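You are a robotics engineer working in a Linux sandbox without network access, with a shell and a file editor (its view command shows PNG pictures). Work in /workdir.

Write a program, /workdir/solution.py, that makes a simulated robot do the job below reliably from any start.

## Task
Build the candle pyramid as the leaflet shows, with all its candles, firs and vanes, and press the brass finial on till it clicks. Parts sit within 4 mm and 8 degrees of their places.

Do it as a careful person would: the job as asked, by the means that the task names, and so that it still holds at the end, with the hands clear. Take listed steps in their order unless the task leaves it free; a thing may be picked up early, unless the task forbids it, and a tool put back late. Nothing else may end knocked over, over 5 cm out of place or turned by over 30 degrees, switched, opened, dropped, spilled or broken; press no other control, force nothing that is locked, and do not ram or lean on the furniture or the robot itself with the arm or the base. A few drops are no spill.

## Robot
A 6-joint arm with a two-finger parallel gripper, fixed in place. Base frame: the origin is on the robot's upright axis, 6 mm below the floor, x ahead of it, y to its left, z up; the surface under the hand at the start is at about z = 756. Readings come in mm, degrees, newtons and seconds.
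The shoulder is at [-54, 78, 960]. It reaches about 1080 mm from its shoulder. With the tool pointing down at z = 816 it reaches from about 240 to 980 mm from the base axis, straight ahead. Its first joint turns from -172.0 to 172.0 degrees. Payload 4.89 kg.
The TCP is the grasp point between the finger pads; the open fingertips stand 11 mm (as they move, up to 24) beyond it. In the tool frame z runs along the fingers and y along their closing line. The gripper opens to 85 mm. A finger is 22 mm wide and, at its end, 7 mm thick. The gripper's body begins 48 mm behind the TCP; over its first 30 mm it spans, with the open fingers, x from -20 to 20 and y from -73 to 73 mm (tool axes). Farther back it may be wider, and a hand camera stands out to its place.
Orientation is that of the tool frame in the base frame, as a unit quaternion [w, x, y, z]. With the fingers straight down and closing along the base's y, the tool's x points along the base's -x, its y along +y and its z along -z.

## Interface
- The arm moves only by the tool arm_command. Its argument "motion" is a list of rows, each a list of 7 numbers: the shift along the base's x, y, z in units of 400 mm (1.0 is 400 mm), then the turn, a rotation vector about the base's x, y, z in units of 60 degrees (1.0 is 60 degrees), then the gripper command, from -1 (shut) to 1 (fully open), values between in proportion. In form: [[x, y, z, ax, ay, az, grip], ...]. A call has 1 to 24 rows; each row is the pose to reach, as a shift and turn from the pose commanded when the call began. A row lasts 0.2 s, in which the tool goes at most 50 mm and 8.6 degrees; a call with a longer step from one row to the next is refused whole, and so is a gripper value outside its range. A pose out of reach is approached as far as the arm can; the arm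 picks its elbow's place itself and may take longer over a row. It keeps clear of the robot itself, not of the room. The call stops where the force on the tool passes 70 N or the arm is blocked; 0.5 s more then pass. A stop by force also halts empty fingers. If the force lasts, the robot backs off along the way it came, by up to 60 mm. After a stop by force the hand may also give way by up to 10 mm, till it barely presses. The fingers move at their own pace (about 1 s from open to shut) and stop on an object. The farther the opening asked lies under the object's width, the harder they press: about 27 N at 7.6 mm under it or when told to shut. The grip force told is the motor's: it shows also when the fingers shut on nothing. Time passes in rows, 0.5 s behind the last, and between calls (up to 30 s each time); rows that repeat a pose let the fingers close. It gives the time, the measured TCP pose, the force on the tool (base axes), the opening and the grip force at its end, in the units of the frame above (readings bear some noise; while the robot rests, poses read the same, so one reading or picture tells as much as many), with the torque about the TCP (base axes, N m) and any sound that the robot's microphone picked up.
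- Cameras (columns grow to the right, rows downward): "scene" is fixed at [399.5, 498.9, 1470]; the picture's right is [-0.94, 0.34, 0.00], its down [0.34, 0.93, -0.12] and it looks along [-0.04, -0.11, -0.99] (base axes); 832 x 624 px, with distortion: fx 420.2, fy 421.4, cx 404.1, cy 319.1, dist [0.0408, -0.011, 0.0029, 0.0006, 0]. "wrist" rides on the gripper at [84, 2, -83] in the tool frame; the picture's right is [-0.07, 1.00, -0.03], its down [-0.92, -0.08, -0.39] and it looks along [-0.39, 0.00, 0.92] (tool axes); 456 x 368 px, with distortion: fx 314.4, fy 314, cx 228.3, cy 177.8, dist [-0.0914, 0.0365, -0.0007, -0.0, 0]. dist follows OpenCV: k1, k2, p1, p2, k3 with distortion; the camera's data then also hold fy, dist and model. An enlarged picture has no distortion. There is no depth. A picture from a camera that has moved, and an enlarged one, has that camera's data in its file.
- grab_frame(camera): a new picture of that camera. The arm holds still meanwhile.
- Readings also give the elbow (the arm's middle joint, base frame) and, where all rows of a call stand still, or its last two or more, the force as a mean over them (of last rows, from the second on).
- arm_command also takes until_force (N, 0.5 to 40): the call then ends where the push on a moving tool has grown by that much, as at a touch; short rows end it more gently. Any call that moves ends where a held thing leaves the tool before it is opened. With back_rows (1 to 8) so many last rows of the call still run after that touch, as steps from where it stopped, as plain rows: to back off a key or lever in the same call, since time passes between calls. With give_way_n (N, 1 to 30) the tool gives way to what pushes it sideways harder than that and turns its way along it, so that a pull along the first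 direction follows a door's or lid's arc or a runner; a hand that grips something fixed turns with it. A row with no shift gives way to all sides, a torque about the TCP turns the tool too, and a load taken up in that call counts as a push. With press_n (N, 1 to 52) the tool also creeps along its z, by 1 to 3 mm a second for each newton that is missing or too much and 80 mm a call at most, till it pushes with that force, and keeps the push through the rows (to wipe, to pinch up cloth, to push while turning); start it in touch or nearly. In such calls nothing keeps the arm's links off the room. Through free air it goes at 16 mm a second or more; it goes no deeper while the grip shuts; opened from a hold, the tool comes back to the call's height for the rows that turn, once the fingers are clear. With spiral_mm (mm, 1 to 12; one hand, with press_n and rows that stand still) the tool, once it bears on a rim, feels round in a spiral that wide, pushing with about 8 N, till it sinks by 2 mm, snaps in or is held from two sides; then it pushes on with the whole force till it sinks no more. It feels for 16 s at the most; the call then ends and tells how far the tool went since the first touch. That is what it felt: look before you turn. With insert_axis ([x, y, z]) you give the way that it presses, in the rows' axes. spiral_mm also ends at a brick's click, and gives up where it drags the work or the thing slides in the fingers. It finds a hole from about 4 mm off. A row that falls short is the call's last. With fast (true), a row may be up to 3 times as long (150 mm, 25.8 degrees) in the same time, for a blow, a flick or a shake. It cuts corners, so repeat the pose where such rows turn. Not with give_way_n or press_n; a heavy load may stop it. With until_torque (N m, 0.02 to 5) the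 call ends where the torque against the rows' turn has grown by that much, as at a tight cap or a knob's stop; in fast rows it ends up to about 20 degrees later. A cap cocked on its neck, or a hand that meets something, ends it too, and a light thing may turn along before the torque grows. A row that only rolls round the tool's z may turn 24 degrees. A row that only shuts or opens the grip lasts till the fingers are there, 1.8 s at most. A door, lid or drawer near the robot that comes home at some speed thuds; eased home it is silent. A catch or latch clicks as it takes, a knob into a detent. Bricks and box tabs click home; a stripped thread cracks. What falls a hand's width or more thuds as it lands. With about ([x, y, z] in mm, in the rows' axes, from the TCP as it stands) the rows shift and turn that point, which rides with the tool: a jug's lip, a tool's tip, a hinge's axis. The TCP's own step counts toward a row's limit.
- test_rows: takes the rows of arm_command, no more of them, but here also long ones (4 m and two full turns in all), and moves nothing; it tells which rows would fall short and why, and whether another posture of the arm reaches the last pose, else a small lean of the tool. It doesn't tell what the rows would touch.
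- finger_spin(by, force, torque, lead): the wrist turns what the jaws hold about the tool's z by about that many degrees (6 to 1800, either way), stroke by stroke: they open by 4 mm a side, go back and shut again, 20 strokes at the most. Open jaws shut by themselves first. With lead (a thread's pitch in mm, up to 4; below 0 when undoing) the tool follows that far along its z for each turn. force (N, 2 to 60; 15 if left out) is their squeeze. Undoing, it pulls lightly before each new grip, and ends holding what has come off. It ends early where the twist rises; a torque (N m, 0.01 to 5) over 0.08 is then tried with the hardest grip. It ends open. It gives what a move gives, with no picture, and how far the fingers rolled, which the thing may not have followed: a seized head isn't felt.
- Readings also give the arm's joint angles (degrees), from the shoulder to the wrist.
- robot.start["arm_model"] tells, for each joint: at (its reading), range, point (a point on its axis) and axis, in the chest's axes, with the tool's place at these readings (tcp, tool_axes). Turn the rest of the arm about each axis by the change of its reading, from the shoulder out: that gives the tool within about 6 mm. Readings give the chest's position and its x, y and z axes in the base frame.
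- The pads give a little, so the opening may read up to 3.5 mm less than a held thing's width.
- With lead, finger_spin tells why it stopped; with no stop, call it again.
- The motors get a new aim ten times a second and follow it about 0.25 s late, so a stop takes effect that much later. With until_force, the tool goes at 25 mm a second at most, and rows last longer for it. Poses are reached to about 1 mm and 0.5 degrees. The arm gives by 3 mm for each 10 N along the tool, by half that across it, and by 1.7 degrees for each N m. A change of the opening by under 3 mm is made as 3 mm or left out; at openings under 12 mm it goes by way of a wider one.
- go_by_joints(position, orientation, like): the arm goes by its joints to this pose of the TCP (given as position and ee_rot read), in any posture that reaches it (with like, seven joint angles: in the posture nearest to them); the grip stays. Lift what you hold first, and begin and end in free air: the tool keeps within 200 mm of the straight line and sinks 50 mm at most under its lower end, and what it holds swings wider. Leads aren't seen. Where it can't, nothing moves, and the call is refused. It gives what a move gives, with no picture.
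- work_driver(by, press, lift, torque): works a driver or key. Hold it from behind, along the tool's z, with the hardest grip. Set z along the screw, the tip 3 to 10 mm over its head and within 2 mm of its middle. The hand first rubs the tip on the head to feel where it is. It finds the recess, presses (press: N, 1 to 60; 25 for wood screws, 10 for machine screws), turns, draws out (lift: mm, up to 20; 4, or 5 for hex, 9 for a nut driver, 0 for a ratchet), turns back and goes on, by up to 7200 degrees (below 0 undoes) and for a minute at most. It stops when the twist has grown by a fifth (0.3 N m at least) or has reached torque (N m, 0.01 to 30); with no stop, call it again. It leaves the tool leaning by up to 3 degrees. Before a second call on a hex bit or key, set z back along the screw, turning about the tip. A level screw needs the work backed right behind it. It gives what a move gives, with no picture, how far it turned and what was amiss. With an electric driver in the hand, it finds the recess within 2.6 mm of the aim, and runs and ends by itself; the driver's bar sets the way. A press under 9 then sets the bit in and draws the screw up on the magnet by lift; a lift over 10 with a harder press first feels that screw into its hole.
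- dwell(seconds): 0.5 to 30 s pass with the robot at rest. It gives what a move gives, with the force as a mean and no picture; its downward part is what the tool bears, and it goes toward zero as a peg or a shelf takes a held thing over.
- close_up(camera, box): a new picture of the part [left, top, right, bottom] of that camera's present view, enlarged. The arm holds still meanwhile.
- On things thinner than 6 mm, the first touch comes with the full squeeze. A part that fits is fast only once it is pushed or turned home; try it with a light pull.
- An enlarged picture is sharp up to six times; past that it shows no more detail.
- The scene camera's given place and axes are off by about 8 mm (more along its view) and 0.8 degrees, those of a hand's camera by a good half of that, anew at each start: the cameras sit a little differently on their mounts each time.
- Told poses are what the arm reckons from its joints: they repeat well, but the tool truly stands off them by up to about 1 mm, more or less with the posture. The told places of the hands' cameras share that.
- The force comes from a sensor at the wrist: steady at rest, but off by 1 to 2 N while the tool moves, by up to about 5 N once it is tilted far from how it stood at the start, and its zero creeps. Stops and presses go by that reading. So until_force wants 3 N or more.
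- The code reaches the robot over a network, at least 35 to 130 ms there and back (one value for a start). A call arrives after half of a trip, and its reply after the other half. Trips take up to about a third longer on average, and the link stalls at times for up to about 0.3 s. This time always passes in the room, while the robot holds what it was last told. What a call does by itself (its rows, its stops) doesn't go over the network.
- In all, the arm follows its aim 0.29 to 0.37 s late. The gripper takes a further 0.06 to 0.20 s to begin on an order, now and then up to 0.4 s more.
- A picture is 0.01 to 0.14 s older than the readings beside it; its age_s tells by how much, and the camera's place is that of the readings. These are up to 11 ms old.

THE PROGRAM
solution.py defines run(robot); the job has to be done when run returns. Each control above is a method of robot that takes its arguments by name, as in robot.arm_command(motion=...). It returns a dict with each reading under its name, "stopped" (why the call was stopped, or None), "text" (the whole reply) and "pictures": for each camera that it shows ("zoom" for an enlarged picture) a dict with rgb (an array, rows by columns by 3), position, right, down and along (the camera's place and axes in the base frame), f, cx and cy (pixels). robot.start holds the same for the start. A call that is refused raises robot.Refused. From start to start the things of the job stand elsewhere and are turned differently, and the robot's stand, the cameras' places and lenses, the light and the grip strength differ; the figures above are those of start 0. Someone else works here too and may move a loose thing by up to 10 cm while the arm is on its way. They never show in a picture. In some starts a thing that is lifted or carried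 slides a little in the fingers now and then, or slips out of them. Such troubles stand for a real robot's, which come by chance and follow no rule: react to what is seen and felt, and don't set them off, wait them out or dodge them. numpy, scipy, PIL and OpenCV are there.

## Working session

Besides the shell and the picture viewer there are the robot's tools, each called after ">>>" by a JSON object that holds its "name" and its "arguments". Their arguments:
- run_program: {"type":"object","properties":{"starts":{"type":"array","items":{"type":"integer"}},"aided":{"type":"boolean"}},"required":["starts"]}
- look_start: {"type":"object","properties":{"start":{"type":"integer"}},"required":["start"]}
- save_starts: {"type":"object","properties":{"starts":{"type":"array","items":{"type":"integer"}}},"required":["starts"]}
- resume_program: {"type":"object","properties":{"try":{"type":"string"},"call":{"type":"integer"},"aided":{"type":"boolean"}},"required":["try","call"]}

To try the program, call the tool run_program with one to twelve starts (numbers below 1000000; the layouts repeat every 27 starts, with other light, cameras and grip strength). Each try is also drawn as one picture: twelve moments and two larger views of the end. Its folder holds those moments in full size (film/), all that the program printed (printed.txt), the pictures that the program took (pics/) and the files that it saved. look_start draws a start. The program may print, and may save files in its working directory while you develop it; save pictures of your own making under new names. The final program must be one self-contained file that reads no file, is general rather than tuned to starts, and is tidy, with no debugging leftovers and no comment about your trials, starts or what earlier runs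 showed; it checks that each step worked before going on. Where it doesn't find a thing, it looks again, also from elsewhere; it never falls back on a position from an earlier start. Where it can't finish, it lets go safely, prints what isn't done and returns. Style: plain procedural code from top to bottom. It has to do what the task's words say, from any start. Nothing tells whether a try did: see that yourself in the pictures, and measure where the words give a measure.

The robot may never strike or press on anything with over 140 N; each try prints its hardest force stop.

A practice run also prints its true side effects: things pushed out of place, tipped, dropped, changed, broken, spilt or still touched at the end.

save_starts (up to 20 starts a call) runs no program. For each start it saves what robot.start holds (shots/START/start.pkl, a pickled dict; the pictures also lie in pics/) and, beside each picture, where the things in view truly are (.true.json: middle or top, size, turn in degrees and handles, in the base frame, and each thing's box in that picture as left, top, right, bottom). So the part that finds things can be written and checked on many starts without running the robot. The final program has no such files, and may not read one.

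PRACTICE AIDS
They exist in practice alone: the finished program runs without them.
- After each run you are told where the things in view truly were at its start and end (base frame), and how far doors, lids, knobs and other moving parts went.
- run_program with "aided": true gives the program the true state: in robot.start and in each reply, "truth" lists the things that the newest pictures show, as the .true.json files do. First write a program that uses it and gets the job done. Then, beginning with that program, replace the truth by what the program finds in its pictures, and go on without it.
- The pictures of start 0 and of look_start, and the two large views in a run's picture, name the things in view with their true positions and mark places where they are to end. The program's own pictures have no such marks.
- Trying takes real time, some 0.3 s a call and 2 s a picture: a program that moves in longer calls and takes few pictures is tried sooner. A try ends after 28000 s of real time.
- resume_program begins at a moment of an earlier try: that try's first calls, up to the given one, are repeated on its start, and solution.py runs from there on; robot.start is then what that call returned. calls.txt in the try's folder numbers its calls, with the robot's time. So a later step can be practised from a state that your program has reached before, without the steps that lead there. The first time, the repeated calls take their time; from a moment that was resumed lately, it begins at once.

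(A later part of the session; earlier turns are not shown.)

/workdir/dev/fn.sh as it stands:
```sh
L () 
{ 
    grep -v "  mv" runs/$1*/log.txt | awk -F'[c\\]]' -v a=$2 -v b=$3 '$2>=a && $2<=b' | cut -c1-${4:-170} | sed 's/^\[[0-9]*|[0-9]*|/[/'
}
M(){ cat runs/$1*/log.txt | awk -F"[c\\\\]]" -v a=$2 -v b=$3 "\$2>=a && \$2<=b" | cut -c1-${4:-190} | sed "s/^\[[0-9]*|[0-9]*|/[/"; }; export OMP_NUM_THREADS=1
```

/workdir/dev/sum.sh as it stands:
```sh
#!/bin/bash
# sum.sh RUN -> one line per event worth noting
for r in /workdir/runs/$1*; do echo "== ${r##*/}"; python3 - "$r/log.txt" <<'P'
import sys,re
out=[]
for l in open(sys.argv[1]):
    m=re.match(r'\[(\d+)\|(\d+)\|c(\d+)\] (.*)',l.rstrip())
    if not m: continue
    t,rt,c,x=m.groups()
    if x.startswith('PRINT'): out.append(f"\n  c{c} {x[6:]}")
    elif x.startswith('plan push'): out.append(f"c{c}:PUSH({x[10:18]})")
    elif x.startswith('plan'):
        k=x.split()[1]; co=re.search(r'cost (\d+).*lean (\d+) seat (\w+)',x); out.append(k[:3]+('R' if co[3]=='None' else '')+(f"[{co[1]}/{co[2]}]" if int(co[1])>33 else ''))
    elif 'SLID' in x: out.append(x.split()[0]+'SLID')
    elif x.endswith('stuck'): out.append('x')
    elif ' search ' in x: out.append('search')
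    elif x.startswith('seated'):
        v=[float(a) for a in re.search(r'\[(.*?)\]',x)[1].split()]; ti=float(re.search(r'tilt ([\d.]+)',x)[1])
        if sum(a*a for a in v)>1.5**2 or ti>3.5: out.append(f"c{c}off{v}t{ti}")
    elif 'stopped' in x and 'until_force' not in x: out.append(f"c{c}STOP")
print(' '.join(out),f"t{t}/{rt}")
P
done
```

>>> {"name": "run_program", "arguments": {"starts": [719276,535459,10611,549536,975359,522692,90817,579964,532859,188119,25306,279]}}

```text
start 719276: the program ran to its end; ended at 1298 s after 954 calls; force stops 0; side effects: none; picture: runs/025_start719276/film.png
truly, at the start (base frame, mm): red pyramid candle middle [568.0, 488.0, 790.0], turned 171.0 degrees; red pyramid candle middle [567.0, 532.0, 790.0], turned 126.0 degrees; red pyramid candle middle [565.0, 576.0, 790.0], turned 99.0 degrees; red pyramid candle middle [564.0, 620.0, 790.0], turned -11.0 degrees; white turntable middle [228.0, 452.0, 771.0], turned 168.0 degrees; green peg fir middle [589.0, 457.0, 781.0], turned 105.0 degrees; green peg fir middle [516.0, 414.0, 774.0], turned 3.0 degrees; green peg fir middle [436.0, 488.0, 781.0], turned 62.0 degrees; pyramid shaft middle [620.0, 481.0, 823.0], turned -94.0 degrees; turned pillar middle [637.0, 546.0, 816.0], turned 2.0 degrees; turned pillar middle [635.0, 603.0, 816.0], turned -65.0 degrees; pyramid crossbar middle [663.0, 747.0, 761.0], turned -77.0 degrees; vane hub middle [339.0, 440.0, 763.0], turned -163.0 degrees; pyramid vane middle [114.0, 467.0, 769.0], turned -178.0 degrees; pyramid vane middle [113.0, 514.0, 769.0], turned -178.0 degrees; pyramid vane middle [111.0, 561.0, 769.0], turned -178.0 degrees
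truly, at the end (base frame, mm): red pyramid candle middle [442.0, 593.0, 807.0], turned -91.0 degrees; red pyramid candle middle [266.0, 587.0, 807.0], turned 165.0 degrees; red pyramid candle middle [263.0, 677.0, 807.0], turned -157.0 degrees; red pyramid candle middle [439.0, 683.0, 807.0], turned -1.0 degrees; white turntable middle [352.0, 635.0, 791.0], turned 121.0 degrees; green peg fir middle [335.0, 663.0, 802.0], turned -45.0 degrees; green peg fir middle [336.0, 606.0, 802.0], turned 21.0 degrees; green peg fir middle [384.0, 636.0, 802.0], turned 40.0 degrees; pyramid shaft middle [352.0, 635.0, 857.0], turned -78.0 degrees; turned pillar middle [289.0, 633.0, 819.0], turned 32.0 degrees; turned pillar middle [416.0, 637.0, 819.0], turned -63.0 degrees; pyramid crossbar middle [352.0, 635.0, 872.0], turned -178.0 degrees; vane hub middle [352.0, 634.0, 906.0], turned -179.0 degrees; pyramid vane middle [382.0, 690.0, 913.0], turned 61.0 degrees; pyramid vane middle [288.0, 633.0, 912.0], turned -179.0 degrees; pyramid vane middle [384.0, 580.0, 913.0], turned -59.0 degrees
The pyramid is built.

start 535459: the program ran to its end; ended at 1291 s after 947 calls; force stops 0; side effects: none; picture: runs/025_start535459/film.png
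truly, at the start (base frame, mm): red pyramid candle middle [583.0, 507.0, 785.0], turned -173.0 degrees; red pyramid candle middle [563.0, 598.0, 785.0], turned -37.0 degrees; red pyramid candle middle [552.0, 627.0, 785.0], turned 153.0 degrees; red pyramid candle middle [556.0, 690.0, 785.0], turned 29.0 degrees; white turntable middle [284.0, 482.0, 765.0], turned 100.0 degrees; green peg fir middle [457.0, 586.0, 776.0], turned 92.0 degrees; green peg fir middle [561.0, 473.0, 768.0], turned 19.0 degrees; green peg fir middle [741.0, 527.0, 768.0], turned 23.0 degrees; pyramid shaft middle [671.0, 518.0, 818.0], turned -129.0 degrees; turned pillar middle [658.0, 602.0, 812.0], turned 8.0 degrees; turned pillar middle [650.0, 660.0, 812.0], turned 8.0 degrees; pyramid crossbar middle [659.0, 798.0, 755.0], turned 39.0 degrees; vane hub middle [464.0, 472.0, 757.0], turned -62.0 degrees; pyramid vane middle [108.0, 419.0, 750.0], turned 123.0 degrees; pyramid vane middle [120.0, 512.0, 763.0], turned -172.0 degrees; pyramid vane middle [113.0, 560.0, 763.0], turned -172.0 degrees
truly, at the end (base frame, mm): red pyramid candle middle [257.0, 697.0, 802.0], turned -146.0 degrees; red pyramid candle middle [451.0, 629.0, 802.0], turned -74.0 degrees; red pyramid candle middle [270.0, 604.0, 802.0], turned 165.0 degrees; red pyramid candle middle [439.0, 722.0, 802.0], turned 32.0 degrees; white turntable middle [354.0, 663.0, 786.0], turned 127.0 degrees; green peg fir middle [341.0, 631.0, 797.0], turned -27.0 degrees; turned pillar middle [288.0, 654.0, 815.0], turned 32.0 degrees; turned pillar middle [419.0, 672.0, 815.0], turned 24.0 degrees; pyramid crossbar middle [354.0, 663.0, 870.0], turned 8.0 degrees; vane hub middle [355.0, 663.0, 905.0], turned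 -52.0 degrees; pyramid vane middle [330.0, 602.0, 912.0], turned -112.0 degrees; pyramid vane middle [395.0, 611.0, 912.0], turned -52.0 degrees; pyramid vane middle [315.0, 715.0, 912.0], turned 128.0 degrees; pyramid vane middle [420.0, 672.0, 911.0], turned 8.0 degrees; pyramid vane middle [290.0, 654.0, 912.0], turned -172.0 degrees; pyramid vane middle [379.0, 724.0, 912.0], turned 68.0 degrees
The pyramid is built.

start 10611: the program ran to its end; ended at 1283 s after 946 calls; force stops 0; side effects: none; picture: runs/025_start10611/film.png
truly, at the start (base frame, mm): red pyramid candle middle [730.0, 247.0, 799.0], turned -13.0 degrees; red pyramid candle middle [740.0, 290.0, 799.0], turned 77.0 degrees; red pyramid candle middle [750.0, 333.0, 799.0], turned 96.0 degrees; red pyramid candle middle [759.0, 377.0, 799.0], turned 151.0 degrees; white turntable middle [416.0, 277.0, 780.0], turned -106.0 degrees; green peg fir middle [723.0, 352.0, 790.0], turned -69.0 degrees; green peg fir middle [778.0, 179.0, 782.0], turned -173.0 degrees; green peg fir middle [890.0, 264.0, 782.0], turned -114.0 degrees; pyramid shaft middle [799.0, 232.0, 831.0], turned 144.0 degrees; turned pillar middle [811.0, 287.0, 825.0], turned -13.0 degrees; turned pillar middle [804.0, 360.0, 825.0], turned -84.0 degrees; pyramid crossbar middle [837.0, 463.0, 770.0], turned 85.0 degrees; vane hub middle [535.0, 257.0, 771.0], turned 120.0 degrees; pyramid vane middle [284.0, 342.0, 777.0], turned 167.0 degrees; pyramid vane middle [294.0, 388.0, 777.0], turned 167.0 degrees; pyramid vane middle [305.0, 434.0, 777.0], turned 167.0 degrees
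truly, at the end (base frame, mm): red pyramid candle middle [653.0, 469.0, 816.0], turned -11.0 degrees; red pyramid candle middle [633.0, 381.0, 816.0], turned 76.0 degrees; red pyramid candle middle [461.0, 420.0, 816.0], turned 113.0 degrees; red pyramid candle middle [480.0, 508.0, 816.0], turned 172.0 degrees; white turntable middle [557.0, 444.0, 800.0], turned -132.0 degrees; green peg fir middle [547.0, 475.0, 811.0], turned 52.0 degrees; green peg fir middle [589.0, 437.0, 811.0], turned 170.0 degrees; green peg fir middle [535.0, 420.0, 810.0], turned -129.0 degrees; pyramid shaft middle [557.0, 445.0, 866.0], turned 156.0 degrees; turned pillar middle [494.0, 459.0, 828.0], turned 3.0 degrees; turned pillar middle [619.0, 430.0, 828.0], turned -73.0 degrees; pyramid crossbar middle [557.0, 445.0, 881.0], turned -13.0 degrees; vane hub middle [558.0, 445.0, 914.0], turned 107.0 degrees; pyramid vane middle [540.0, 506.0, 921.0], turned 107.0 degrees; pyramid vane middle [577.0, 384.0, 922.0], turned -73.0 degrees; pyramid vane middle [620.0, 431.0, 921.0], turned -13.0 degrees
The pyramid is built.

start 549536: the program ran to its end; ended at 1376 s after 968 calls; force stops 0; side effects: none; picture: runs/025_start549536/film.png
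truly, at the start (base frame, mm): red pyramid candle middle [753.0, 296.0, 796.0], turned -65.0 degrees; red pyramid candle middle [761.0, 341.0, 796.0], turned -58.0 degrees; red pyramid candle middle [768.0, 387.0, 796.0], turned -41.0 degrees; red pyramid candle middle [757.0, 454.0, 796.0], turned 49.0 degrees; white turntable middle [431.0, 341.0, 777.0], turned -72.0 degrees; green peg fir middle [663.0, 307.0, 787.0], turned 15.0 degrees; green peg fir middle [757.0, 257.0, 787.0], turned 3.0 degrees; green peg fir middle [787.0, 223.0, 779.0], turned 72.0 degrees; pyramid shaft middle [842.0, 423.0, 830.0], turned -136.0 degrees; turned pillar middle [836.0, 343.0, 824.0], turned -16.0 degrees; turned pillar middle [826.0, 284.0, 824.0], turned -176.0 degrees; pyramid crossbar middle [799.0, 503.0, 766.0], turned -171.0 degrees; vane hub middle [556.0, 342.0, 768.0], turned -124.0 degrees; pyramid vane middle [282.0, 366.0, 774.0], turned 171.0 degrees; pyramid vane middle [289.0, 414.0, 774.0], turned 171.0 degrees; pyramid vane middle [297.0, 463.0, 774.0], turned 171.0 degrees
truly, at the end (base frame, mm): red pyramid candle middle [461.0, 459.0, 814.0], turned -62.0 degrees; red pyramid candle middle [476.0, 552.0, 814.0], turned -39.0 degrees; red pyramid candle middle [659.0, 523.0, 814.0], turned -35.0 degrees; red pyramid candle middle [644.0, 430.0, 814.0], turned 42.0 degrees; white turntable middle [560.0, 491.0, 797.0], turned -9.0 degrees; green peg fir middle [595.0, 486.0, 808.0], turned -3.0 degrees; green peg fir middle [548.0, 522.0, 808.0], turned 5.0 degrees; green peg fir middle [539.0, 464.0, 808.0], turned 179.0 degrees; pyramid shaft middle [561.0, 491.0, 867.0], turned -127.0 degrees; turned pillar middle [494.0, 502.0, 827.0],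 turned 0.0 degrees; turned pillar middle [626.0, 481.0, 827.0], turned -157.0 degrees; pyramid crossbar middle [561.0, 491.0, 882.0], turned 171.0 degrees; vane hub middle [561.0, 491.0, 917.0], turned -129.0 degrees; pyramid vane middle [519.0, 439.0, 925.0], turned -129.0 degrees; pyramid vane middle [537.0, 553.0, 925.0], turned 111.0 degrees; pyramid vane middle [495.0, 501.0, 925.0], turned 171.0 degrees
The pyramid is built.

start 975359: the program ran to its end; ended at 1224 s after 936 calls; force stops 0; side effects: none; picture: runs/025_start975359/film.png
truly, at the start (base frame, mm): red pyramid candle middle [683.0, 362.0, 784.0], turned -106.0 degrees; red pyramid candle middle [659.0, 420.0, 784.0], turned 90.0 degrees; red pyramid candle middle [684.0, 453.0, 784.0], turned 46.0 degrees; red pyramid candle middle [685.0, 499.0, 784.0], turned 75.0 degrees; white turntable middle [360.0, 331.0, 765.0], turned 172.0 degrees; green peg fir middle [592.0, 325.0, 775.0], turned 60.0 degrees; green peg fir middle [574.0, 367.0, 775.0], turned 112.0 degrees; green peg fir middle [798.0, 342.0, 775.0], turned -46.0 degrees; pyramid shaft middle [780.0, 459.0, 818.0], turned 44.0 degrees; turned pillar middle [756.0, 361.0, 811.0], turned 111.0 degrees; turned pillar middle [734.0, 420.0, 811.0], turned -71.0 degrees; pyramid crossbar middle [722.0, 574.0, 754.0], turned -40.0 degrees; vane hub middle [496.0, 327.0, 756.0], turned -41.0 degrees; pyramid vane middle [211.0, 365.0, 762.0], turned 179.0 degrees; pyramid vane middle [212.0, 413.0, 762.0], turned 179.0 degrees; pyramid vane middle [212.0, 462.0, 762.0], turned 179.0 degrees
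truly, at the end (base frame, mm): red pyramid candle middle [374.0, 481.0, 802.0], turned -82.0 degrees; red pyramid candle middle [376.0, 575.0, 802.0], turned 110.0 degrees; red pyramid candle middle [557.0, 478.0, 802.0], turned -20.0 degrees; red pyramid candle middle [559.0, 572.0, 802.0], turned 84.0 degrees; white turntable middle [466.0, 527.0, 785.0], turned -121.0 degrees; green peg fir middle [450.0, 556.0, 796.0], turned 148.0 degrees; green peg fir middle [449.0, 497.0, 796.0], turned 96.0 degrees; turned pillar middle [400.0, 528.0, 814.0], turned 131.0 degrees; turned pillar middle [533.0, 526.0, 814.0], turned -52.0 degrees; pyramid crossbar middle [467.0, 527.0, 869.0], turned -1.0 degrees; vane hub middle [467.0, 527.0, 904.0], turned -4.0 degrees; pyramid vane middle [496.0, 468.0, 911.0], turned -64.0 degrees; pyramid vane middle [402.0, 532.0, 911.0], turned 176.0 degrees; pyramid vane middle [430.0, 472.0, 911.0], turned -124.0 degrees; pyramid vane middle [439.0, 586.0, 911.0], turned 116.0 degrees; pyramid vane middle [533.0, 522.0, 911.0], turned -4.0 degrees
The pyramid is built.

start 522692: the program ran to its end; ended at 1363 s after 1014 calls; force stops 0; side effects: none; picture: runs/025_start522692/film.png
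truly, at the start (base frame, mm): red pyramid candle middle [675.0, 336.0, 795.0], turned 12.0 degrees; red pyramid candle middle [687.0, 403.0, 795.0], turned -103.0 degrees; red pyramid candle middle [675.0, 458.0, 795.0], turned 24.0 degrees; red pyramid candle middle [705.0, 489.0, 795.0], turned 19.0 degrees; white turntable middle [358.0, 419.0, 776.0], turned -155.0 degrees; green peg fir middle [462.0, 436.0, 786.0], turned -157.0 degrees; green peg fir middle [721.0, 285.0, 778.0], turned 15.0 degrees; green peg fir middle [450.0, 376.0, 786.0], turned 175.0 degrees; pyramid shaft middle [766.0, 334.0, 827.0], turned 41.0 degrees; turned pillar middle [758.0, 400.0, 821.0], turned 92.0 degrees; turned pillar middle [770.0, 455.0, 821.0], turned -156.0 degrees; pyramid crossbar middle [859.0, 505.0, 758.0], turned 80.0 degrees; vane hub middle [514.0, 336.0, 765.0], turned 164.0 degrees; pyramid vane middle [232.0, 450.0, 773.0], turned 168.0 degrees; pyramid vane middle [242.0, 495.0, 773.0], turned 168.0 degrees; pyramid vane middle [252.0, 541.0, 773.0], turned 168.0 degrees
truly, at the end (base frame, mm): red pyramid candle middle [599.0, 580.0, 812.0], turned 24.0 degrees; red pyramid candle middle [580.0, 493.0, 812.0], turned -98.0 degrees; red pyramid candle middle [408.0, 529.0, 812.0], turned 40.0 degrees; red pyramid candle middle [427.0, 617.0, 812.0], turned 33.0 degrees; white turntable middle [503.0, 555.0, 796.0], turned -133.0 degrees; green peg fir middle [494.0, 586.0, 806.0], turned -100.0 degrees; green peg fir middle [481.0, 531.0, 806.0], turned -23.0 degrees; turned pillar middle [566.0, 541.0, 824.0], turned 151.0 degrees; turned pillar middle [441.0, 568.0, 824.0], turned -140.0 degrees; pyramid crossbar middle [503.0, 555.0, 876.0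], turned -12.0 degrees; vane hub middle [503.0, 555.0, 910.0], turned -129.0 degrees; pyramid vane middle [441.0, 564.0, 917.0], turned 171.0 degrees; pyramid vane middle [566.0, 545.0, 917.0], turned -9.0 degrees; pyramid vane middle [480.0, 614.0, 917.0], turned 111.0 degrees; pyramid vane middle [464.0, 506.0, 917.0], turned -129.0 degrees; pyramid vane middle [543.0, 604.0, 917.0], turned 51.0 degrees
Setback: a pillar slipped out of the fingers.
The pyramid is built.

start 90817: the program ran to its end; ended at 1207 s after 932 calls; force stops 0; side effects: none; picture: runs/025_start90817/film.png
truly, at the start (base frame, mm): red pyramid candle middle [799.0, 284.0, 790.0], turned 123.0 degrees; red pyramid candle middle [810.0, 329.0, 790.0], turned -14.0 degrees; red pyramid candle middle [821.0, 374.0, 790.0], turned 4.0 degrees; red pyramid candle middle [833.0, 419.0, 790.0], turned -14.0 degrees; white turntable middle [474.0, 358.0, 770.0], turned -145.0 degrees; green peg fir middle [948.0, 253.0, 772.0], turned 78.0 degrees; green peg fir middle [887.0, 194.0, 772.0], turned 107.0 degrees; green peg fir middle [934.0, 301.0, 780.0], turned 41.0 degrees; pyramid shaft middle [853.0, 251.0, 824.0], turned -33.0 degrees; turned pillar middle [885.0, 323.0, 817.0], turned -14.0 degrees; turned pillar middle [900.0, 381.0, 817.0], turned -14.0 degrees; pyramid crossbar middle [932.0, 490.0, 759.0], turned 69.0 degrees; vane hub middle [615.0, 344.0, 761.0], turned -95.0 degrees; pyramid vane middle [285.0, 369.0, 755.0], turned 17.0 degrees; pyramid vane middle [344.0, 444.0, 767.0], turned 166.0 degrees; pyramid vane middle [356.0, 492.0, 767.0], turned 166.0 degrees
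truly, at the end (base frame, mm): red pyramid candle middle [544.0, 566.0, 808.0], turned 157.0 degrees; red pyramid candle middle [725.0, 520.0, 808.0], turned -20.0 degrees; red pyramid candle middle [701.0, 428.0, 808.0], turned 13.0 degrees; red pyramid candle middle [521.0, 473.0, 808.0], turned -17.0 degrees; white turntable middle [623.0, 496.0, 791.0], turned -133.0 degrees; green peg fir middle [656.0, 489.0, 802.0], turned 16.0 degrees; green peg fir middle [599.0, 471.0, 802.0], turned 141.0 degrees; green peg fir middle [613.0, 529.0, 802.0], turned 42.0 degrees; pyramid shaft middle [623.0, 496.0, 861.0], turned -15.0 degrees; turned pillar middle [557.0, 513.0, 820.0], turned -1.0 degrees; turned pillar middle [688.0, 480.0, 820.0], turned -8.0 degrees; pyramid crossbar middle [623.0, 496.0, 876.0], turned -14.0 degrees; vane hub middle [623.0, 495.0, 912.0], turned -76.0 degrees; pyramid vane middle [575.0, 449.0, 918.0], turned -136.0 degrees; pyramid vane middle [558.0, 513.0, 919.0], turned 164.0 degrees; pyramid vane middle [639.0, 431.0, 919.0], turned -76.0 degrees
The pyramid is built.

start 579964: the program ran to its end; ended at 1221 s after 933 calls; force stops 0; side effects: none; picture: runs/025_start579964/film.png
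truly, at the start (base frame, mm): red pyramid candle middle [754.0, 363.0, 792.0], turned -178.0 degrees; red pyramid candle middle [759.0, 429.0, 792.0], turned -141.0 degrees; red pyramid candle middle [766.0, 473.0, 792.0], turned -9.0 degrees; red pyramid candle middle [773.0, 517.0, 792.0], turned 74.0 degrees; white turntable middle [440.0, 466.0, 773.0], turned -16.0 degrees; green peg fir middle [908.0, 419.0, 775.0], turned 85.0 degrees; green peg fir middle [897.0, 351.0, 775.0], turned 47.0 degrees; green peg fir middle [650.0, 333.0, 775.0], turned 64.0 degrees; pyramid shaft middle [794.0, 368.0, 825.0], turned -153.0 degrees; turned pillar middle [831.0, 430.0, 818.0], turned -9.0 degrees; turned pillar middle [840.0, 486.0, 818.0], turned -9.0 degrees; pyramid crossbar middle [805.0, 603.0, 762.0], turned -24.0 degrees; vane hub middle [561.0, 409.0, 764.0], turned -17.0 degrees; pyramid vane middle [297.0, 450.0, 770.0], turned 171.0 degrees; pyramid vane middle [304.0, 497.0, 770.0], turned 171.0 degrees; pyramid vane middle [312.0, 544.0, 770.0], turned 171.0 degrees
truly, at the end (base frame, mm): red pyramid candle middle [484.0, 631.0, 809.0], turned -139.0 degrees; red pyramid candle middle [646.0, 513.0, 809.0], turned -98.0 degrees; red pyramid candle middle [660.0, 603.0, 809.0], turned -4.0 degrees; red pyramid candle middle [470.0, 541.0, 809.0], turned 88.0 degrees; white turntable middle [565.0, 572.0, 793.0], turned -8.0 degrees; green peg fir middle [545.0, 546.0, 804.0], turned 61.0 degrees; green peg fir middle [553.0, 602.0, 804.0], turned 158.0 degrees; turned pillar middle [501.0, 582.0, 821.0], turned 11.0 degrees; turned pillar middle [629.0, 562.0, 821.0], turned -12.0 degrees; pyramid crossbar middle [565.0, 572.0, 874.0],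 turned -9.0 degrees; vane hub middle [565.0, 572.0, 908.0], turned -10.0 degrees; pyramid vane middle [544.0, 632.0, 916.0], turned 110.0 degrees; pyramid vane middle [502.0, 584.0, 916.0], turned 170.0 degrees; pyramid vane middle [587.0, 512.0, 915.0], turned -70.0 degrees; pyramid vane middle [524.0, 523.0, 916.0], turned -130.0 degrees; pyramid vane middle [628.0, 561.0, 915.0], turned -10.0 degrees
The pyramid is built.

start 532859: the program ran to its end; ended at 1373 s after 980 calls; force stops 0; side effects: none; picture: runs/025_start532859/film.png
truly, at the start (base frame, mm): red pyramid candle middle [692.0, 271.0, 792.0], turned 12.0 degrees; red pyramid candle middle [703.0, 314.0, 792.0], turned -56.0 degrees; red pyramid candle middle [686.0, 359.0, 792.0], turned 47.0 degrees; red pyramid candle middle [725.0, 398.0, 792.0], turned -68.0 degrees; white turntable middle [374.0, 383.0, 774.0], turned -120.0 degrees; green peg fir middle [588.0, 268.0, 784.0], turned 13.0 degrees; green peg fir middle [430.0, 262.0, 776.0], turned -83.0 degrees; green peg fir middle [858.0, 345.0, 776.0], turned -17.0 degrees; pyramid shaft middle [767.0, 371.0, 824.0], turned 86.0 degrees; turned pillar middle [773.0, 308.0, 818.0], turned -14.0 degrees; turned pillar middle [760.0, 254.0, 818.0], turned 151.0 degrees; pyramid crossbar middle [730.0, 484.0, 764.0], turned -45.0 degrees; vane hub middle [495.0, 351.0, 766.0], turned 171.0 degrees; pyramid vane middle [256.0, 378.0, 771.0], turned 166.0 degrees; pyramid vane middle [267.0, 423.0, 771.0], turned 166.0 degrees; pyramid vane middle [279.0, 468.0, 771.0], turned 166.0 degrees
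truly, at the end (base frame, mm): red pyramid candle middle [624.0, 493.0, 809.0], turned 12.0 degrees; red pyramid candle middle [455.0, 536.0, 809.0], turned 12.0 degrees; red pyramid candle middle [433.0, 450.0, 809.0], turned 64.0 degrees; red pyramid candle middle [602.0, 407.0, 809.0], turned -45.0 degrees; white turntable middle [528.0, 471.0, 793.0], turned -134.0 degrees; green peg fir middle [519.0, 502.0, 804.0], turned 97.0 degrees; green peg fir middle [506.0, 448.0, 804.0], turned -75.0 degrees; green peg fir middle [559.0, 464.0, 804.0], turned -167.0 degrees; pyramid shaft middle [528.0, 471.0, 859.0], turned 107.0 degrees; turned pillar middle [467.0, 487.0, 821.0], turned 17.0 degrees; turned pillar middle [589.0, 456.0, 821.0], turned 160.0 degrees; pyramid crossbar middle [528.0, 471.0, 873.0], turned -14.0 degrees; vane hub middle [527.0, 471.0, 907.0], turned 168.0 degrees; pyramid vane middle [466.0, 484.0, 913.0], turned 168.0 degrees; pyramid vane middle [546.0, 411.0, 913.0], turned -72.0 degrees; pyramid vane middle [486.0, 424.0, 913.0], turned -132.0 degrees
The pyramid is built.

start 188119: the program ran to its end; ended at 2008 s after 1193 calls; force stops 0; side effects: none; picture: runs/025_start188119/film.png
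truly, at the start (base frame, mm): red pyramid candle middle [715.0, 433.0, 790.0], turned -7.0 degrees; red pyramid candle middle [718.0, 477.0, 790.0], turned 178.0 degrees; red pyramid candle middle [720.0, 522.0, 790.0], turned 48.0 degrees; red pyramid candle middle [723.0, 566.0, 790.0], turned -81.0 degrees; white turntable middle [389.0, 432.0, 771.0], turned -151.0 degrees; green peg fir middle [833.0, 537.0, 781.0], turned -164.0 degrees; green peg fir middle [714.0, 378.0, 774.0], turned 179.0 degrees; green peg fir middle [614.0, 444.0, 781.0], turned 32.0 degrees; pyramid shaft middle [777.0, 567.0, 823.0], turned 133.0 degrees; turned pillar middle [790.0, 486.0, 817.0], turned -161.0 degrees; turned pillar middle [786.0, 429.0, 817.0], turned -87.0 degrees; pyramid crossbar middle [834.0, 651.0, 761.0], turned 38.0 degrees; vane hub middle [509.0, 439.0, 763.0], turned -32.0 degrees; pyramid vane middle [255.0, 454.0, 769.0], turned 177.0 degrees; pyramid vane middle [258.0, 501.0, 769.0], turned 177.0 degrees; pyramid vane middle [261.0, 549.0, 769.0], turned 177.0 degrees
truly, at the end (base frame, mm): red pyramid candle middle [424.0, 652.0, 807.0], turned 21.0 degrees; red pyramid candle middle [597.0, 551.0, 807.0], turned 172.0 degrees; red pyramid candle middle [602.0, 642.0, 807.0], turned -1.0 degrees; red pyramid candle middle [419.0, 561.0, 807.0], turned -75.0 degrees; white turntable middle [511.0, 601.0, 791.0], turned -123.0 degrees; green peg fir middle [496.0, 631.0, 802.0], turned -85.0 degrees; green peg fir middle [544.0, 600.0, 802.0], turned 165.0 degrees; green peg fir middle [493.0, 573.0, 802.0], turned 44.0 degrees; pyramid shaft middle [511.0, 601.0, 858.0], turned 140.0 degrees; turned pillar middle [446.0, 605.0, 820.0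], turned -147.0 degrees; turned pillar middle [575.0, 598.0, 820.0], turned -85.0 degrees; pyramid crossbar middle [511.0, 601.0, 873.0], turned -3.0 degrees; vane hub middle [511.0, 601.0, 907.0], turned -6.0 degrees; pyramid vane middle [486.0, 659.0, 916.0], turned 114.0 degrees; pyramid vane middle [537.0, 542.0, 913.0], turned -66.0 degrees; pyramid vane middle [213.0, 506.0, 765.0], turned 58.0 degrees
Setback: a vane slipped out of the fingers.
Setback: the fingers did not close on the vane as they should.
Setback: the fingers did not close on the vane as they should.
Setback: the fingers did not close on the vane as they should.
Setback: the fingers did not close on the vane as they should.
Setback: the fingers did not close on the vane as they should.
Setback: the fingers did not close on the vane as they should.
Not done: vane, finial.

start 25306: the program ran to its end; ended at 1209 s after 965 calls; force stops 0; side effects: none; picture: runs/025_start25306/film.png
truly, at the start (base frame, mm): red pyramid candle middle [628.0, 480.0, 799.0], turned -129.0 degrees; red pyramid candle middle [591.0, 558.0, 799.0], turned -68.0 degrees; red pyramid candle middle [640.0, 579.0, 799.0], turned -62.0 degrees; red pyramid candle middle [596.0, 641.0, 799.0], turned 113.0 degrees; white turntable middle [294.0, 473.0, 780.0], turned -13.0 degrees; green peg fir middle [719.0, 632.0, 790.0], turned 131.0 degrees; green peg fir middle [514.0, 490.0, 790.0], turned -87.0 degrees; green peg fir middle [757.0, 456.0, 783.0], turned -32.0 degrees; pyramid shaft middle [662.0, 615.0, 832.0], turned 53.0 degrees; turned pillar middle [688.0, 559.0, 825.0], turned 94.0 degrees; turned pillar middle [669.0, 479.0, 825.0], turned -43.0 degrees; pyramid crossbar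 middle [689.0, 728.0, 770.0], turned 62.0 degrees; vane hub middle [430.0, 473.0, 772.0], turned -177.0 degrees; pyramid vane middle [160.0, 507.0, 778.0], turned 179.0 degrees; pyramid vane middle [160.0, 554.0, 778.0], turned 179.0 degrees; pyramid vane middle [161.0, 601.0, 778.0], turned 179.0 degrees
truly, at the end (base frame, mm): red pyramid candle middle [496.0, 707.0, 816.0], turned -101.0 degrees; red pyramid candle middle [495.0, 616.0, 816.0], turned -56.0 degrees; red pyramid candle middle [318.0, 619.0, 816.0], turned -20.0 degrees; red pyramid candle middle [319.0, 710.0, 816.0], turned 139.0 degrees; white turntable middle [407.0, 663.0, 800.0], turned -2.0 degrees; turned pillar middle [343.0, 664.0, 829.0], turned 121.0 degrees; turned pillar middle [471.0, 662.0, 829.0], turned -32.0 degrees; pyramid crossbar middle [408.0, 663.0, 881.0], turned -1.0 degrees; vane hub middle [408.0, 664.0, 915.0], turned 176.0 degrees; pyramid vane middle [373.0, 611.0, 922.0], turned -124.0 degrees; pyramid vane middle [380.0, 721.0, 922.0], turned 116.0 degrees; pyramid vane middle [471.0, 660.0, 922.0], turned -4.0 degrees; pyramid vane middle [436.0, 607.0, 922.0], turned -64.0 degrees; pyramid vane middle [443.0, 717.0, 922.0], turned 56.0 degrees; pyramid vane middle [345.0, 668.0, 922.0], turned 176.0 degrees; brass finial middle [408.0, 664.0, 939.0], turned 155.0 degrees
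The pyramid is built.

start 279: the program ran to its end; ended at 741 s after 513 calls; force stops 0; side effects: none; picture: runs/025_start279/film.png
truly, at the start (base frame, mm): red pyramid candle middle [596.0, 505.0, 789.0], turned 170.0 degrees; red pyramid candle middle [584.0, 571.0, 789.0], turned -113.0 degrees; red pyramid candle middle [575.0, 615.0, 789.0], turned -113.0 degrees; red pyramid candle middle [537.0, 657.0, 789.0], turned -49.0 degrees; white turntable middle [301.0, 470.0, 770.0], turned 151.0 degrees; green peg fir middle [517.0, 453.0, 772.0], turned -146.0 degrees; green peg fir middle [710.0, 482.0, 772.0], turned 25.0 degrees; green peg fir middle [533.0, 523.0, 781.0], turned -150.0 degrees; pyramid shaft middle [664.0, 541.0, 822.0], turned -125.0 degrees; turned pillar middle [652.0, 597.0, 816.0], turned -25.0 degrees; turned pillar middle [614.0, 656.0, 816.0], turned -117.0 degrees; pyramid crossbar middle [644.0, 807.0, 759.0], turned 33.0 degrees; vane hub middle [397.0, 445.0, 761.0], turned -165.0 degrees; pyramid vane middle [87.0, 371.0, 756.0], turned 172.0 degrees; pyramid vane middle [127.0, 476.0, 767.0], turned -169.0 degrees; pyramid vane middle [118.0, 524.0, 767.0], turned -169.0 degrees
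truly, at the end (base frame, mm): red pyramid candle middle [443.0, 610.0, 807.0], turned -179.0 degrees; red pyramid candle middle [426.0, 700.0, 807.0], turned -96.0 degrees; red pyramid candle middle [265.0, 576.0, 807.0], turned -109.0 degrees; red pyramid candle middle [248.0, 667.0, 807.0], turned -45.0 degrees; white turntable middle [345.0, 639.0, 790.0], turned 131.0 degrees; green peg fir middle [379.0, 645.0, 801.0], turned -154.0 degrees; green peg fir middle [335.0, 607.0, 801.0], turned 7.0 degrees; green peg fir middle [527.0, 527.0, 782.0], turned -149.0 degrees; pyramid shaft middle [659.0, 536.0, 822.0], turned -126.0 degrees; turned pillar middle [648.0, 593.0, 816.0], turned -26.0 degrees; turned pillar middle [611.0, 652.0, 816.0], turned -118.0 degrees; pyramid crossbar middle [642.0, 802.0, 759.0], turned 32.0 degrees; vane hub middle [390.0, 444.0, 761.0], turned -166.0 degrees; pyramid vane middle [87.0, 371.0, 756.0], turned 172.0 degrees; pyramid vane middle [122.0, 478.0, 767.0], turned -169.0 degrees; pyramid vane middle [113.0, 525.0, 767.0], turned -169.0 degrees
Setback: a fir sticks fast where it stands.
Setback: a fir sticks fast where it stands.
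Setback: a fir sticks fast where it stands.
Setback: a fir sticks fast where it stands.
Setback: a fir sticks fast where it stands.
Setback: a fir sticks fast where it stands.
Setback: a fir sticks fast where it stands.
Not done: fir, shaft, pillar, crossbar, hub, vane, finial.
```

```bash
cd /workdir && . dev/fn.sh; cp solution.py cache/solution_025.py; bash dev/sum.sh 025 | cut -c1-260; grep -n "PRINT" runs/025_start188119/log.txt | head -3; awk '/slipped/{f=1} f' runs/025_start188119/log.txt | grep -v "  mv\|fit hub\|hold\|insert\|seated" | sed 's/^\[[0-9]*|[0-9]*|/[/' | cut -c1-160 | head -90
```

```text
== 025_start10611
can can can can tur fir fir fir sha pil pil finR[45/50] cro hub van van van van van van fin c930off[-0.04, 0.67, 1.72]t0.4 
  c946 The pyramid is built. t1283/1617
== 025_start188119
can can can can tur fir fir fir sha pil pil finR finR[39/50] cro hub van van c723STOP 
  c723 Setback: a vane slipped out of the fingers. search vanR[54/15] vanR vanR vanR van van van van vanR vanR vanR vanR vanR[78/45] 
  c1119 Setback: the fingers did not close on the vane as they should. vanR[81/45] 
  c1133 Setback: the fingers did not close on the vane as they should. vanR[80/45] 
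  c1147 Setback: the fingers did not close on the vane as they should. vanR[80/45] 
  c1161 Setback: the fingers did not close on the vane as they should. vanR[80/45] 
  c1175 Setback: the fingers did not close on the vane as they should. vanR[84/45] 
  c1189 Setback: the fingers did not close on the vane as they should. 
  c1193 Not done: vane, finial. t2008/2545
== 025_start25306
can #5SLID can #11SLID can can tur fir fir fir sha pil pil finR finR[49/45] cro x hub van #105SLID van van van van van fin c959off[-0.34, -0.85, 1.38]t0.4 
  c965 The pyramid is built. t1209/1639
== 025_start279
can #11SLID can can can tur fir 
  c298 Setback: a fir sticks fast where it stands. fir fir fir 
  c399 Setback: a fir sticks fast where it stands. fir 
  c420 Setback: a fir sticks fast where it stands. fir 
  c442 Setback: a fir sticks fast where it stands. fir 
  c467 Setback: a fir sticks fast where it stands. fir 
  c488 Setback: a fir sticks fast where it stands. fir 
  c509 Setback: a fir sticks fast where it stands. 
  c513 Not done: fir, shaft, pillar, crossbar, hub, vane, finial. t741/1272
== 025_start522692
can can can can tur fir fir fir sha pil pil c485STOP 
  c485 Setback: a pillar slipped out of the fingers. search pil finR[37/18] finR[44/45] c597:PUSH(crossbar) cro hub van van van van van van c963off[-0.35, 3.07, 1.01]t3.2 fin c1004off[-0.77, 0.54, 1.71]t0.5 
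  c1014 The pyramid is built. t1363/1701
== 025_start532859
can can can can tur fir fir fir sha #66SLID pil pil finR finR[45/45] cro hub van van van van van c888off[-0.17, -0.09, 0.85]t3.6 van c931off[-0.4, 0.36, 1.06]t4.2 fin 
  c980 The pyramid is built. t1373/1906
== 025_start535459
can can can can tur #32SLID fir fir fir sha pil pil finR[38/50] cro hub van van van van van van fin c937off[-0.45, 0.23, 2.03]t0.5 
  c947 The pyramid is built. t1291/1645
== 025_start549536
can can can can #27SLID tur fir fir fir sha pil pil finR finR[39/50] cro hub van van #114SLID van van van c875off[-0.25, 0.16, 1.14]t3.6 van fin c958off[-0.12, 0.39, 1.91]t0.3 
  c968 The pyramid is built. t1376/1910
== 025_start579964
can can can can tur fir fir fir sha pil pil finR[42/50] cro hub van van van van van van c878off[-0.17, 1.21, 1.03]t3.1 fin c920off[0.14, -0.09, 1.76]t0.4 
  c933 The pyramid is built. t1221/1571
== 025_start719276
can can can can tur fir fir fir sha pil pil finR[35/1] finR[39/50] cro hub van[35/19] van van van van van fin c945off[-0.21, 0.15, 1.86]t0.2 
  c954 The pyramid is built. t1298/1650
== 025_start90817
can can can can tur fir fir fir sha pil pil finR[38/50] cro hub van van van van c800off[-0.31, 0.17, 1.24]t3.6 van c843off[-0.1, -0.04, 0.94]t3.7 van c887off[0.06, 0.17, 0.94]t3.6 fin 
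  c932 The pyramid is built. t1207/1539
== 025_start975359
can can can can tur fir fir fir sha pil pil finR[50/51] cro hub van #94SLID van van van van van fin c926off[0.23, 0.21, 2.28]t0.2 
  c936 The pyramid is built. t1224/1619
429:[987|1360|c723] PRINT Setback: a vane slipped out of the fingers.
646:[1805|2342|c1119] PRINT Setback: the fingers did not close on the vane as they should.
654:[1848|2388|c1133] PRINT Setback: the fingers did not close on the vane as they should.
[c723] PRINT Setback: a vane slipped out of the fingers.
[c725] ===== vane
[c735] #116 search vane [(array([-247., -119.,   15.]), 0.71), (array([-247.,  -71.,   15.]), 0.7), (array([-247.,   71.,   15.]), 0.67), (array([-247.,  119., 
[c741] #117 fit vane 2 d[-0.11 -0.47 -0.08] r[ 0.2 -0.4  0.1] s0.78 m0.78 n106 tilt16.8 z19.3
[c741] plan vane [-254.  -50.   12.] cost 54 w 32.9 lean 15 seat None tip [12.5 -1.   7.6]
[c744] #118 fit vane 1 d[-0.11 -0.1  -0.02] r[ 0.  -0.1  0.2] s0.67 m0.63 n51 tilt16.8 z19.3
[c761] #121 fit vane 2 d[-1.43 -0.38  3.36] r[-138.3   84.7   12.2] s0.71 m0.56 n100 tilt167.7 z11.9
[c761] ===== vane
[c767] #122 fit vane 2 d[ 0.17  0.17 -0.33] r[ 0.  -0.4 -0.2] s0.70 m0.57 n102 tilt167.9 z11.2
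[c767] plan vane [-106.  -75.    9.] cost 28 w 5.7 lean 12 seat None tip [-0.   0.  -2.7]
[c770] #123 fit vane 1 d[-0.02 -0.14  0.01] r[-0.  -0.   0.1] s0.74 m0.46 n51 tilt167.9 z11.2
[c786] #126 fit vane 2 d[ 9.51 10.03 -6.34] r[-29.4  29.6   1.2] s0.53 m0.42 n105 tilt175.1 z14.6
[c786] ===== vane
[c792] #127 fit vane 2 d[-0.39  0.08 -1.17] r[-9.1  1.4 -1.3] s0.77 m0.71 n99 tilt167.6 z10.6
[c792] plan vane [-97. -80.   8.] cost 28 w 5.7 lean 12 seat None tip [-0.   0.  -2.7]
[c796] #128 fit vane 1 d[0.44 0.86 0.02] r[-0.  -0.  -0.6] s0.72 m0.44 n51 tilt167.6 z10.6
[c812] #131 fit vane 2 d[ 5.32  8.   -6.93] r[-35.7  30.7  -1.3] s0.71 m0.58 n97 tilt169.6 z11.5
[c812] ===== vane
[c818] #132 fit vane 2 d[-0.66 -0.39 -0.48] r[-1.8  0.5  0.5] s0.72 m0.68 n100 tilt167.7 z10.6
[c818] plan vane [-100.  -82.    8.] cost 28 w 5.7 lean 12 seat None tip [-0.   0.  -2.7]
[c822] #133 fit vane 1 d[0.63 0.74 0.02] r[-0.  -0.  -0.6] s0.72 m0.42 n51 tilt167.7 z10.6
[c838] #136 fit vane 2 d[ 6.07  8.99 -6.12] r[-28.8  25.1  -0.4] s0.51 m0.41 n99 tilt178.4 z11.5
[c838] ===== vane
[c844] #137 fit vane 2 d[-0.15 -0.2   0.03] r[-1.1 -0.3 -0.1] s0.83 m0.83 n101 tilt3.7 z16.5
[c844] plan vane [-247.   71.   15.] cost 11 w 11.2 lean 4 seat 1 tip [6.2 0.  3.6]
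[c847] #138 fit vane 1 d[ 0.21 -0.04 -0.  ] r[-0. -0.  0.] s0.77 m0.77 n53 tilt3.7 z16.6
[c881] #144 fit vane 2 d[ 0.45 -0.01  1.98] r[-0.1  0.4  0. ] s0.76 m0.76 n101 tilt3.1 z168.7
[c881] ===== vane
[c888] #145 fit vane 2 d[-0.08 -0.11  0.1 ] r[-0.9 -0.3  0.1] s0.81 m0.81 n101 tilt3.6 z16.6
[c888] plan vane [-247.  -71.   15.] cost 26 w 11.2 lean 4 seat 3 tip [6.2 0.  2.3]
[c891] #146 fit vane 1 d[ 0.36  0.06 -0.01] r[-0.  -0.1  0. ] s0.77 m0.77 n53 tilt3.7 z16.6
[c923] #152 fit vane 2 d[-0.08 -0.28 -2.37] r[3.2 0.5 0.3] s0.75 m0.75 n101 tilt5.8 z168.0
[c923] ===== vane
[c930] #153 fit vane 2 d[-0.06 -0.25  0.29] r[-1.2 -0.5  0. ] s0.81 m0.81 n101 tilt3.6 z16.4
[c930] plan vane [-247. -119.   15.] cost 24 w 11.2 lean 14 seat 2 tip [6.2 0.  4.8]
[c933] #154 fit vane 1 d[-0.08  0.13  0.  ] r[ 0.  -0.   0.1] s0.77 m0.77 n49 tilt3.7 z16.4
[c965] #160 fit vane 2 d[ 0.2  -0.53  1.93] r[-0.1 -0.   0.1] s0.68 m0.68 n101 tilt3.7 z169.4
[c965] ===== vane
[c971] #161 fit vane 2 d[-0.04  0.12 -0.24] r[-0.3 -0.4 -0.1] s0.81 m0.81 n101 tilt3.6 z16.1
[c971] plan vane [-247.  119.   15.] cost 27 w 11.2 lean 4 seat 5 tip [6.2 0.  2.3]
[c974] #162 fit vane 1 d[-0.25 -0.11  0.01] r[-0. -0. -0.] s0.78 m0.78 n53 tilt3.6 z16.1
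[c1007] #168 fit vane 2 d[-0.47 -0.23 -1.16] r[ 0.9  2.8 -0.1] s0.78 m0.72 n101 tilt5.9 z168.4
[c1007] ===== vane
[c1013] #169 fit vane 2 d[ 0.04  0.61 -0.2 ] r[-8.8  5.9  0.6] s0.74 m0.59 n102 tilt168.2 z11.8
[c1013] plan vane [-99. -80.   9.] cost 29 w 5.7 lean 12 seat None tip [-0.   0.  -2.7]
[c1016] #170 fit vane 1 d[-0.21  0.14 -0.  ] r[0.  0.  0.1] s0.74 m0.46 n51 tilt168.2 z11.8
[c1032] #173 fit vane 2 d[ 7.89 10.16 -6.17] r[-35.1  31.3  -3.2] s0.71 m0.56 n100 tilt170.1 z12.6
[c1032] ===== vane
[c1038] #174 fit vane 2 d[ 0.1   0.3  -0.81] r[-2.3  0.7 -0.4] s0.70 m0.57 n102 tilt167.8 z11.2
[c1038] plan vane [-98. -79.   9.] cost 28 w 5.7 lean 2 seat None tip [-0.  -0.7 -2.7]
[c1041] #175 fit vane 1 d[ 0.04  0.23 -0.01] r[0.  0.  0.1] s0.72 m0.41 n51 tilt167.8 z11.2
[c1057] #178 fit vane 2 d[ 5.59  7.88 -6.19] r[-35.2  30.8  -2.4] s0.70 m0.56 n100 tilt170.2 z12.1
[c1057] ===== vane
[c1063] #179 fit vane 2 d[-0.2   0.28 -0.22] r[-1.8  0.9 -0.2] s0.73 m0.58 n102 tilt168.2 z11.7
[c1063] plan vane [-100.  -82.    9.] cost 28 w 5.7 lean 12 seat None tip [-0.   0.  -2.7]
[c1066] #180 fit vane 1 d[-0.11 -0.11  0.01] r[-0. -0. -0.] s0.74 m0.47 n51 tilt168.2 z11.7
[c1082] #183 fit vane 2 d[ 6.14  6.32 -5.75] r[-36.5  31.    2.7] s0.70 m0.54 n103 tilt169.5 z13.9
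[c1082] ===== vane
[c1088] #184 fit vane 2 d[-0.01  0.02 -1.27] r[-2.2 -0.9 -0. ] s0.66 m0.61 n99 tilt168.0 z11.1
[c1088] plan vane [-99. -83.   9.] cost 28 w 5.7 lean 2 seat None tip [-0.  -0.7 -2.7]
[c1091] #185 fit vane 1 d[-0.42 -0.2   0.  ] r[0. 0. 0.] s0.76 m0.56 n50 tilt168.0 z11.2
[c1107] #188 fit vane 2 d[-6.27  6.42 -5.41] r[-31.5 -37.   -2.1] s0.68 m0.68 n101 tilt168.5 z12.0
[c1107] ===== vane
[c1113] #189 fit vane 2 d[ 0.16 -0.2  -0.81] r[-0.7 -0.8  0. ] s0.74 m0.71 n99 tilt167.4 z11.2
[c1113] plan vane [-292.  -69.    8.] cost 78 w 7.2 lean 45 seat None tip [ 1.1 -4.6 -2.8]
[c1116] #190 fit vane 1 d[ 1.27 -0.48  0.02] r[ 0.1  0.1 -0.4] s0.65 m0.65 n50 tilt167.5 z11.3
[c1119] width 79.9 88.92863297543161 7.170907396383125
[c1119] PRINT Setback: the fingers did not close on the vane as they should.
[c1121] ===== vane
[c1127] #191 fit vane 2 d[-1.25  0.33  0.06] r[ 0.2 -0.1  0.5] s0.76 m0.72 n99 tilt167.5 z11.1
[c1127] plan vane [-291.  -69.    9.] cost 81 w 7.2 lean 45 seat None tip [ 1.1 -4.6 -2.8]
[c1130] #192 fit vane 1 d[ 0.74  0.05 -0.  ] r[-0.   0.1 -0.1] s0.65 m0.65 n50 tilt167.6 z11.2
[c1133] width 79.9 88.92863297543161 7.170907396383125
[c1133] PRINT Setback: the fingers did not close on the vane as they should.
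[c1135] ===== vane
[c1141] #193 fit vane 2 d[-0.89  0.11  0.33] r[ 0.2 -0.   0.1] s0.76 m0.72 n100 tilt167.7 z11.4
[c1141] plan vane [-292.  -69.    9.] cost 80 w 7.2 lean 45 seat None tip [ 1.1 -4.6 -2.8]
[c1144] #194 fit vane 1 d[ 0.9 -0.1 -0. ] r[-0.   0.1  0.1] s0.64 m0.64 n50 tilt167.7 z11.5
[c1147] width 80.4 88.92863297543161 7.170907396383125
[c1147] PRINT Setback: the fingers did not close on the vane as they should.
[c1149] ===== vane
[c1155] #195 fit vane 2 d[-0.81  0.2  -0.11] r[-0.3 -0.1 -0.2] s0.73 m0.69 n99 tilt167.5 z11.5
[c1155] plan vane [-292.  -69.    9.] cost 80 w 7.2 lean 45 seat None tip [ 1.1 -4.6 -2.8]
[c1158] #196 fit vane 1 d[ 0.39 -0.12 -0.01] r[ 0.   0.1 -0.4] s0.65 m0.65 n49 tilt167.6 z11.6
[c1161] width 79.9 88.92863297543161 7.170907396383125
[c1161] PRINT Setback: the fingers did not close on the vane as they should.
[c1163] ===== vane
[c1169] #197 fit vane 2 d[-0.31 -0.01 -0.14] r[ 0.2 -0.1  0.4] s0.75 m0.71 n99 tilt167.6 z11.2
[c1169] plan vane [-291.  -69.    9.] cost 80 w 7.2 lean 45 seat None tip [ 1.1 -4.6 -2.8]
[c1172] #198 fit vane 1 d[ 0.71 -0.26  0.  ] r[-0.   0.1 -0.1] s0.65 m0.65 n50 tilt167.7 z11.3
```

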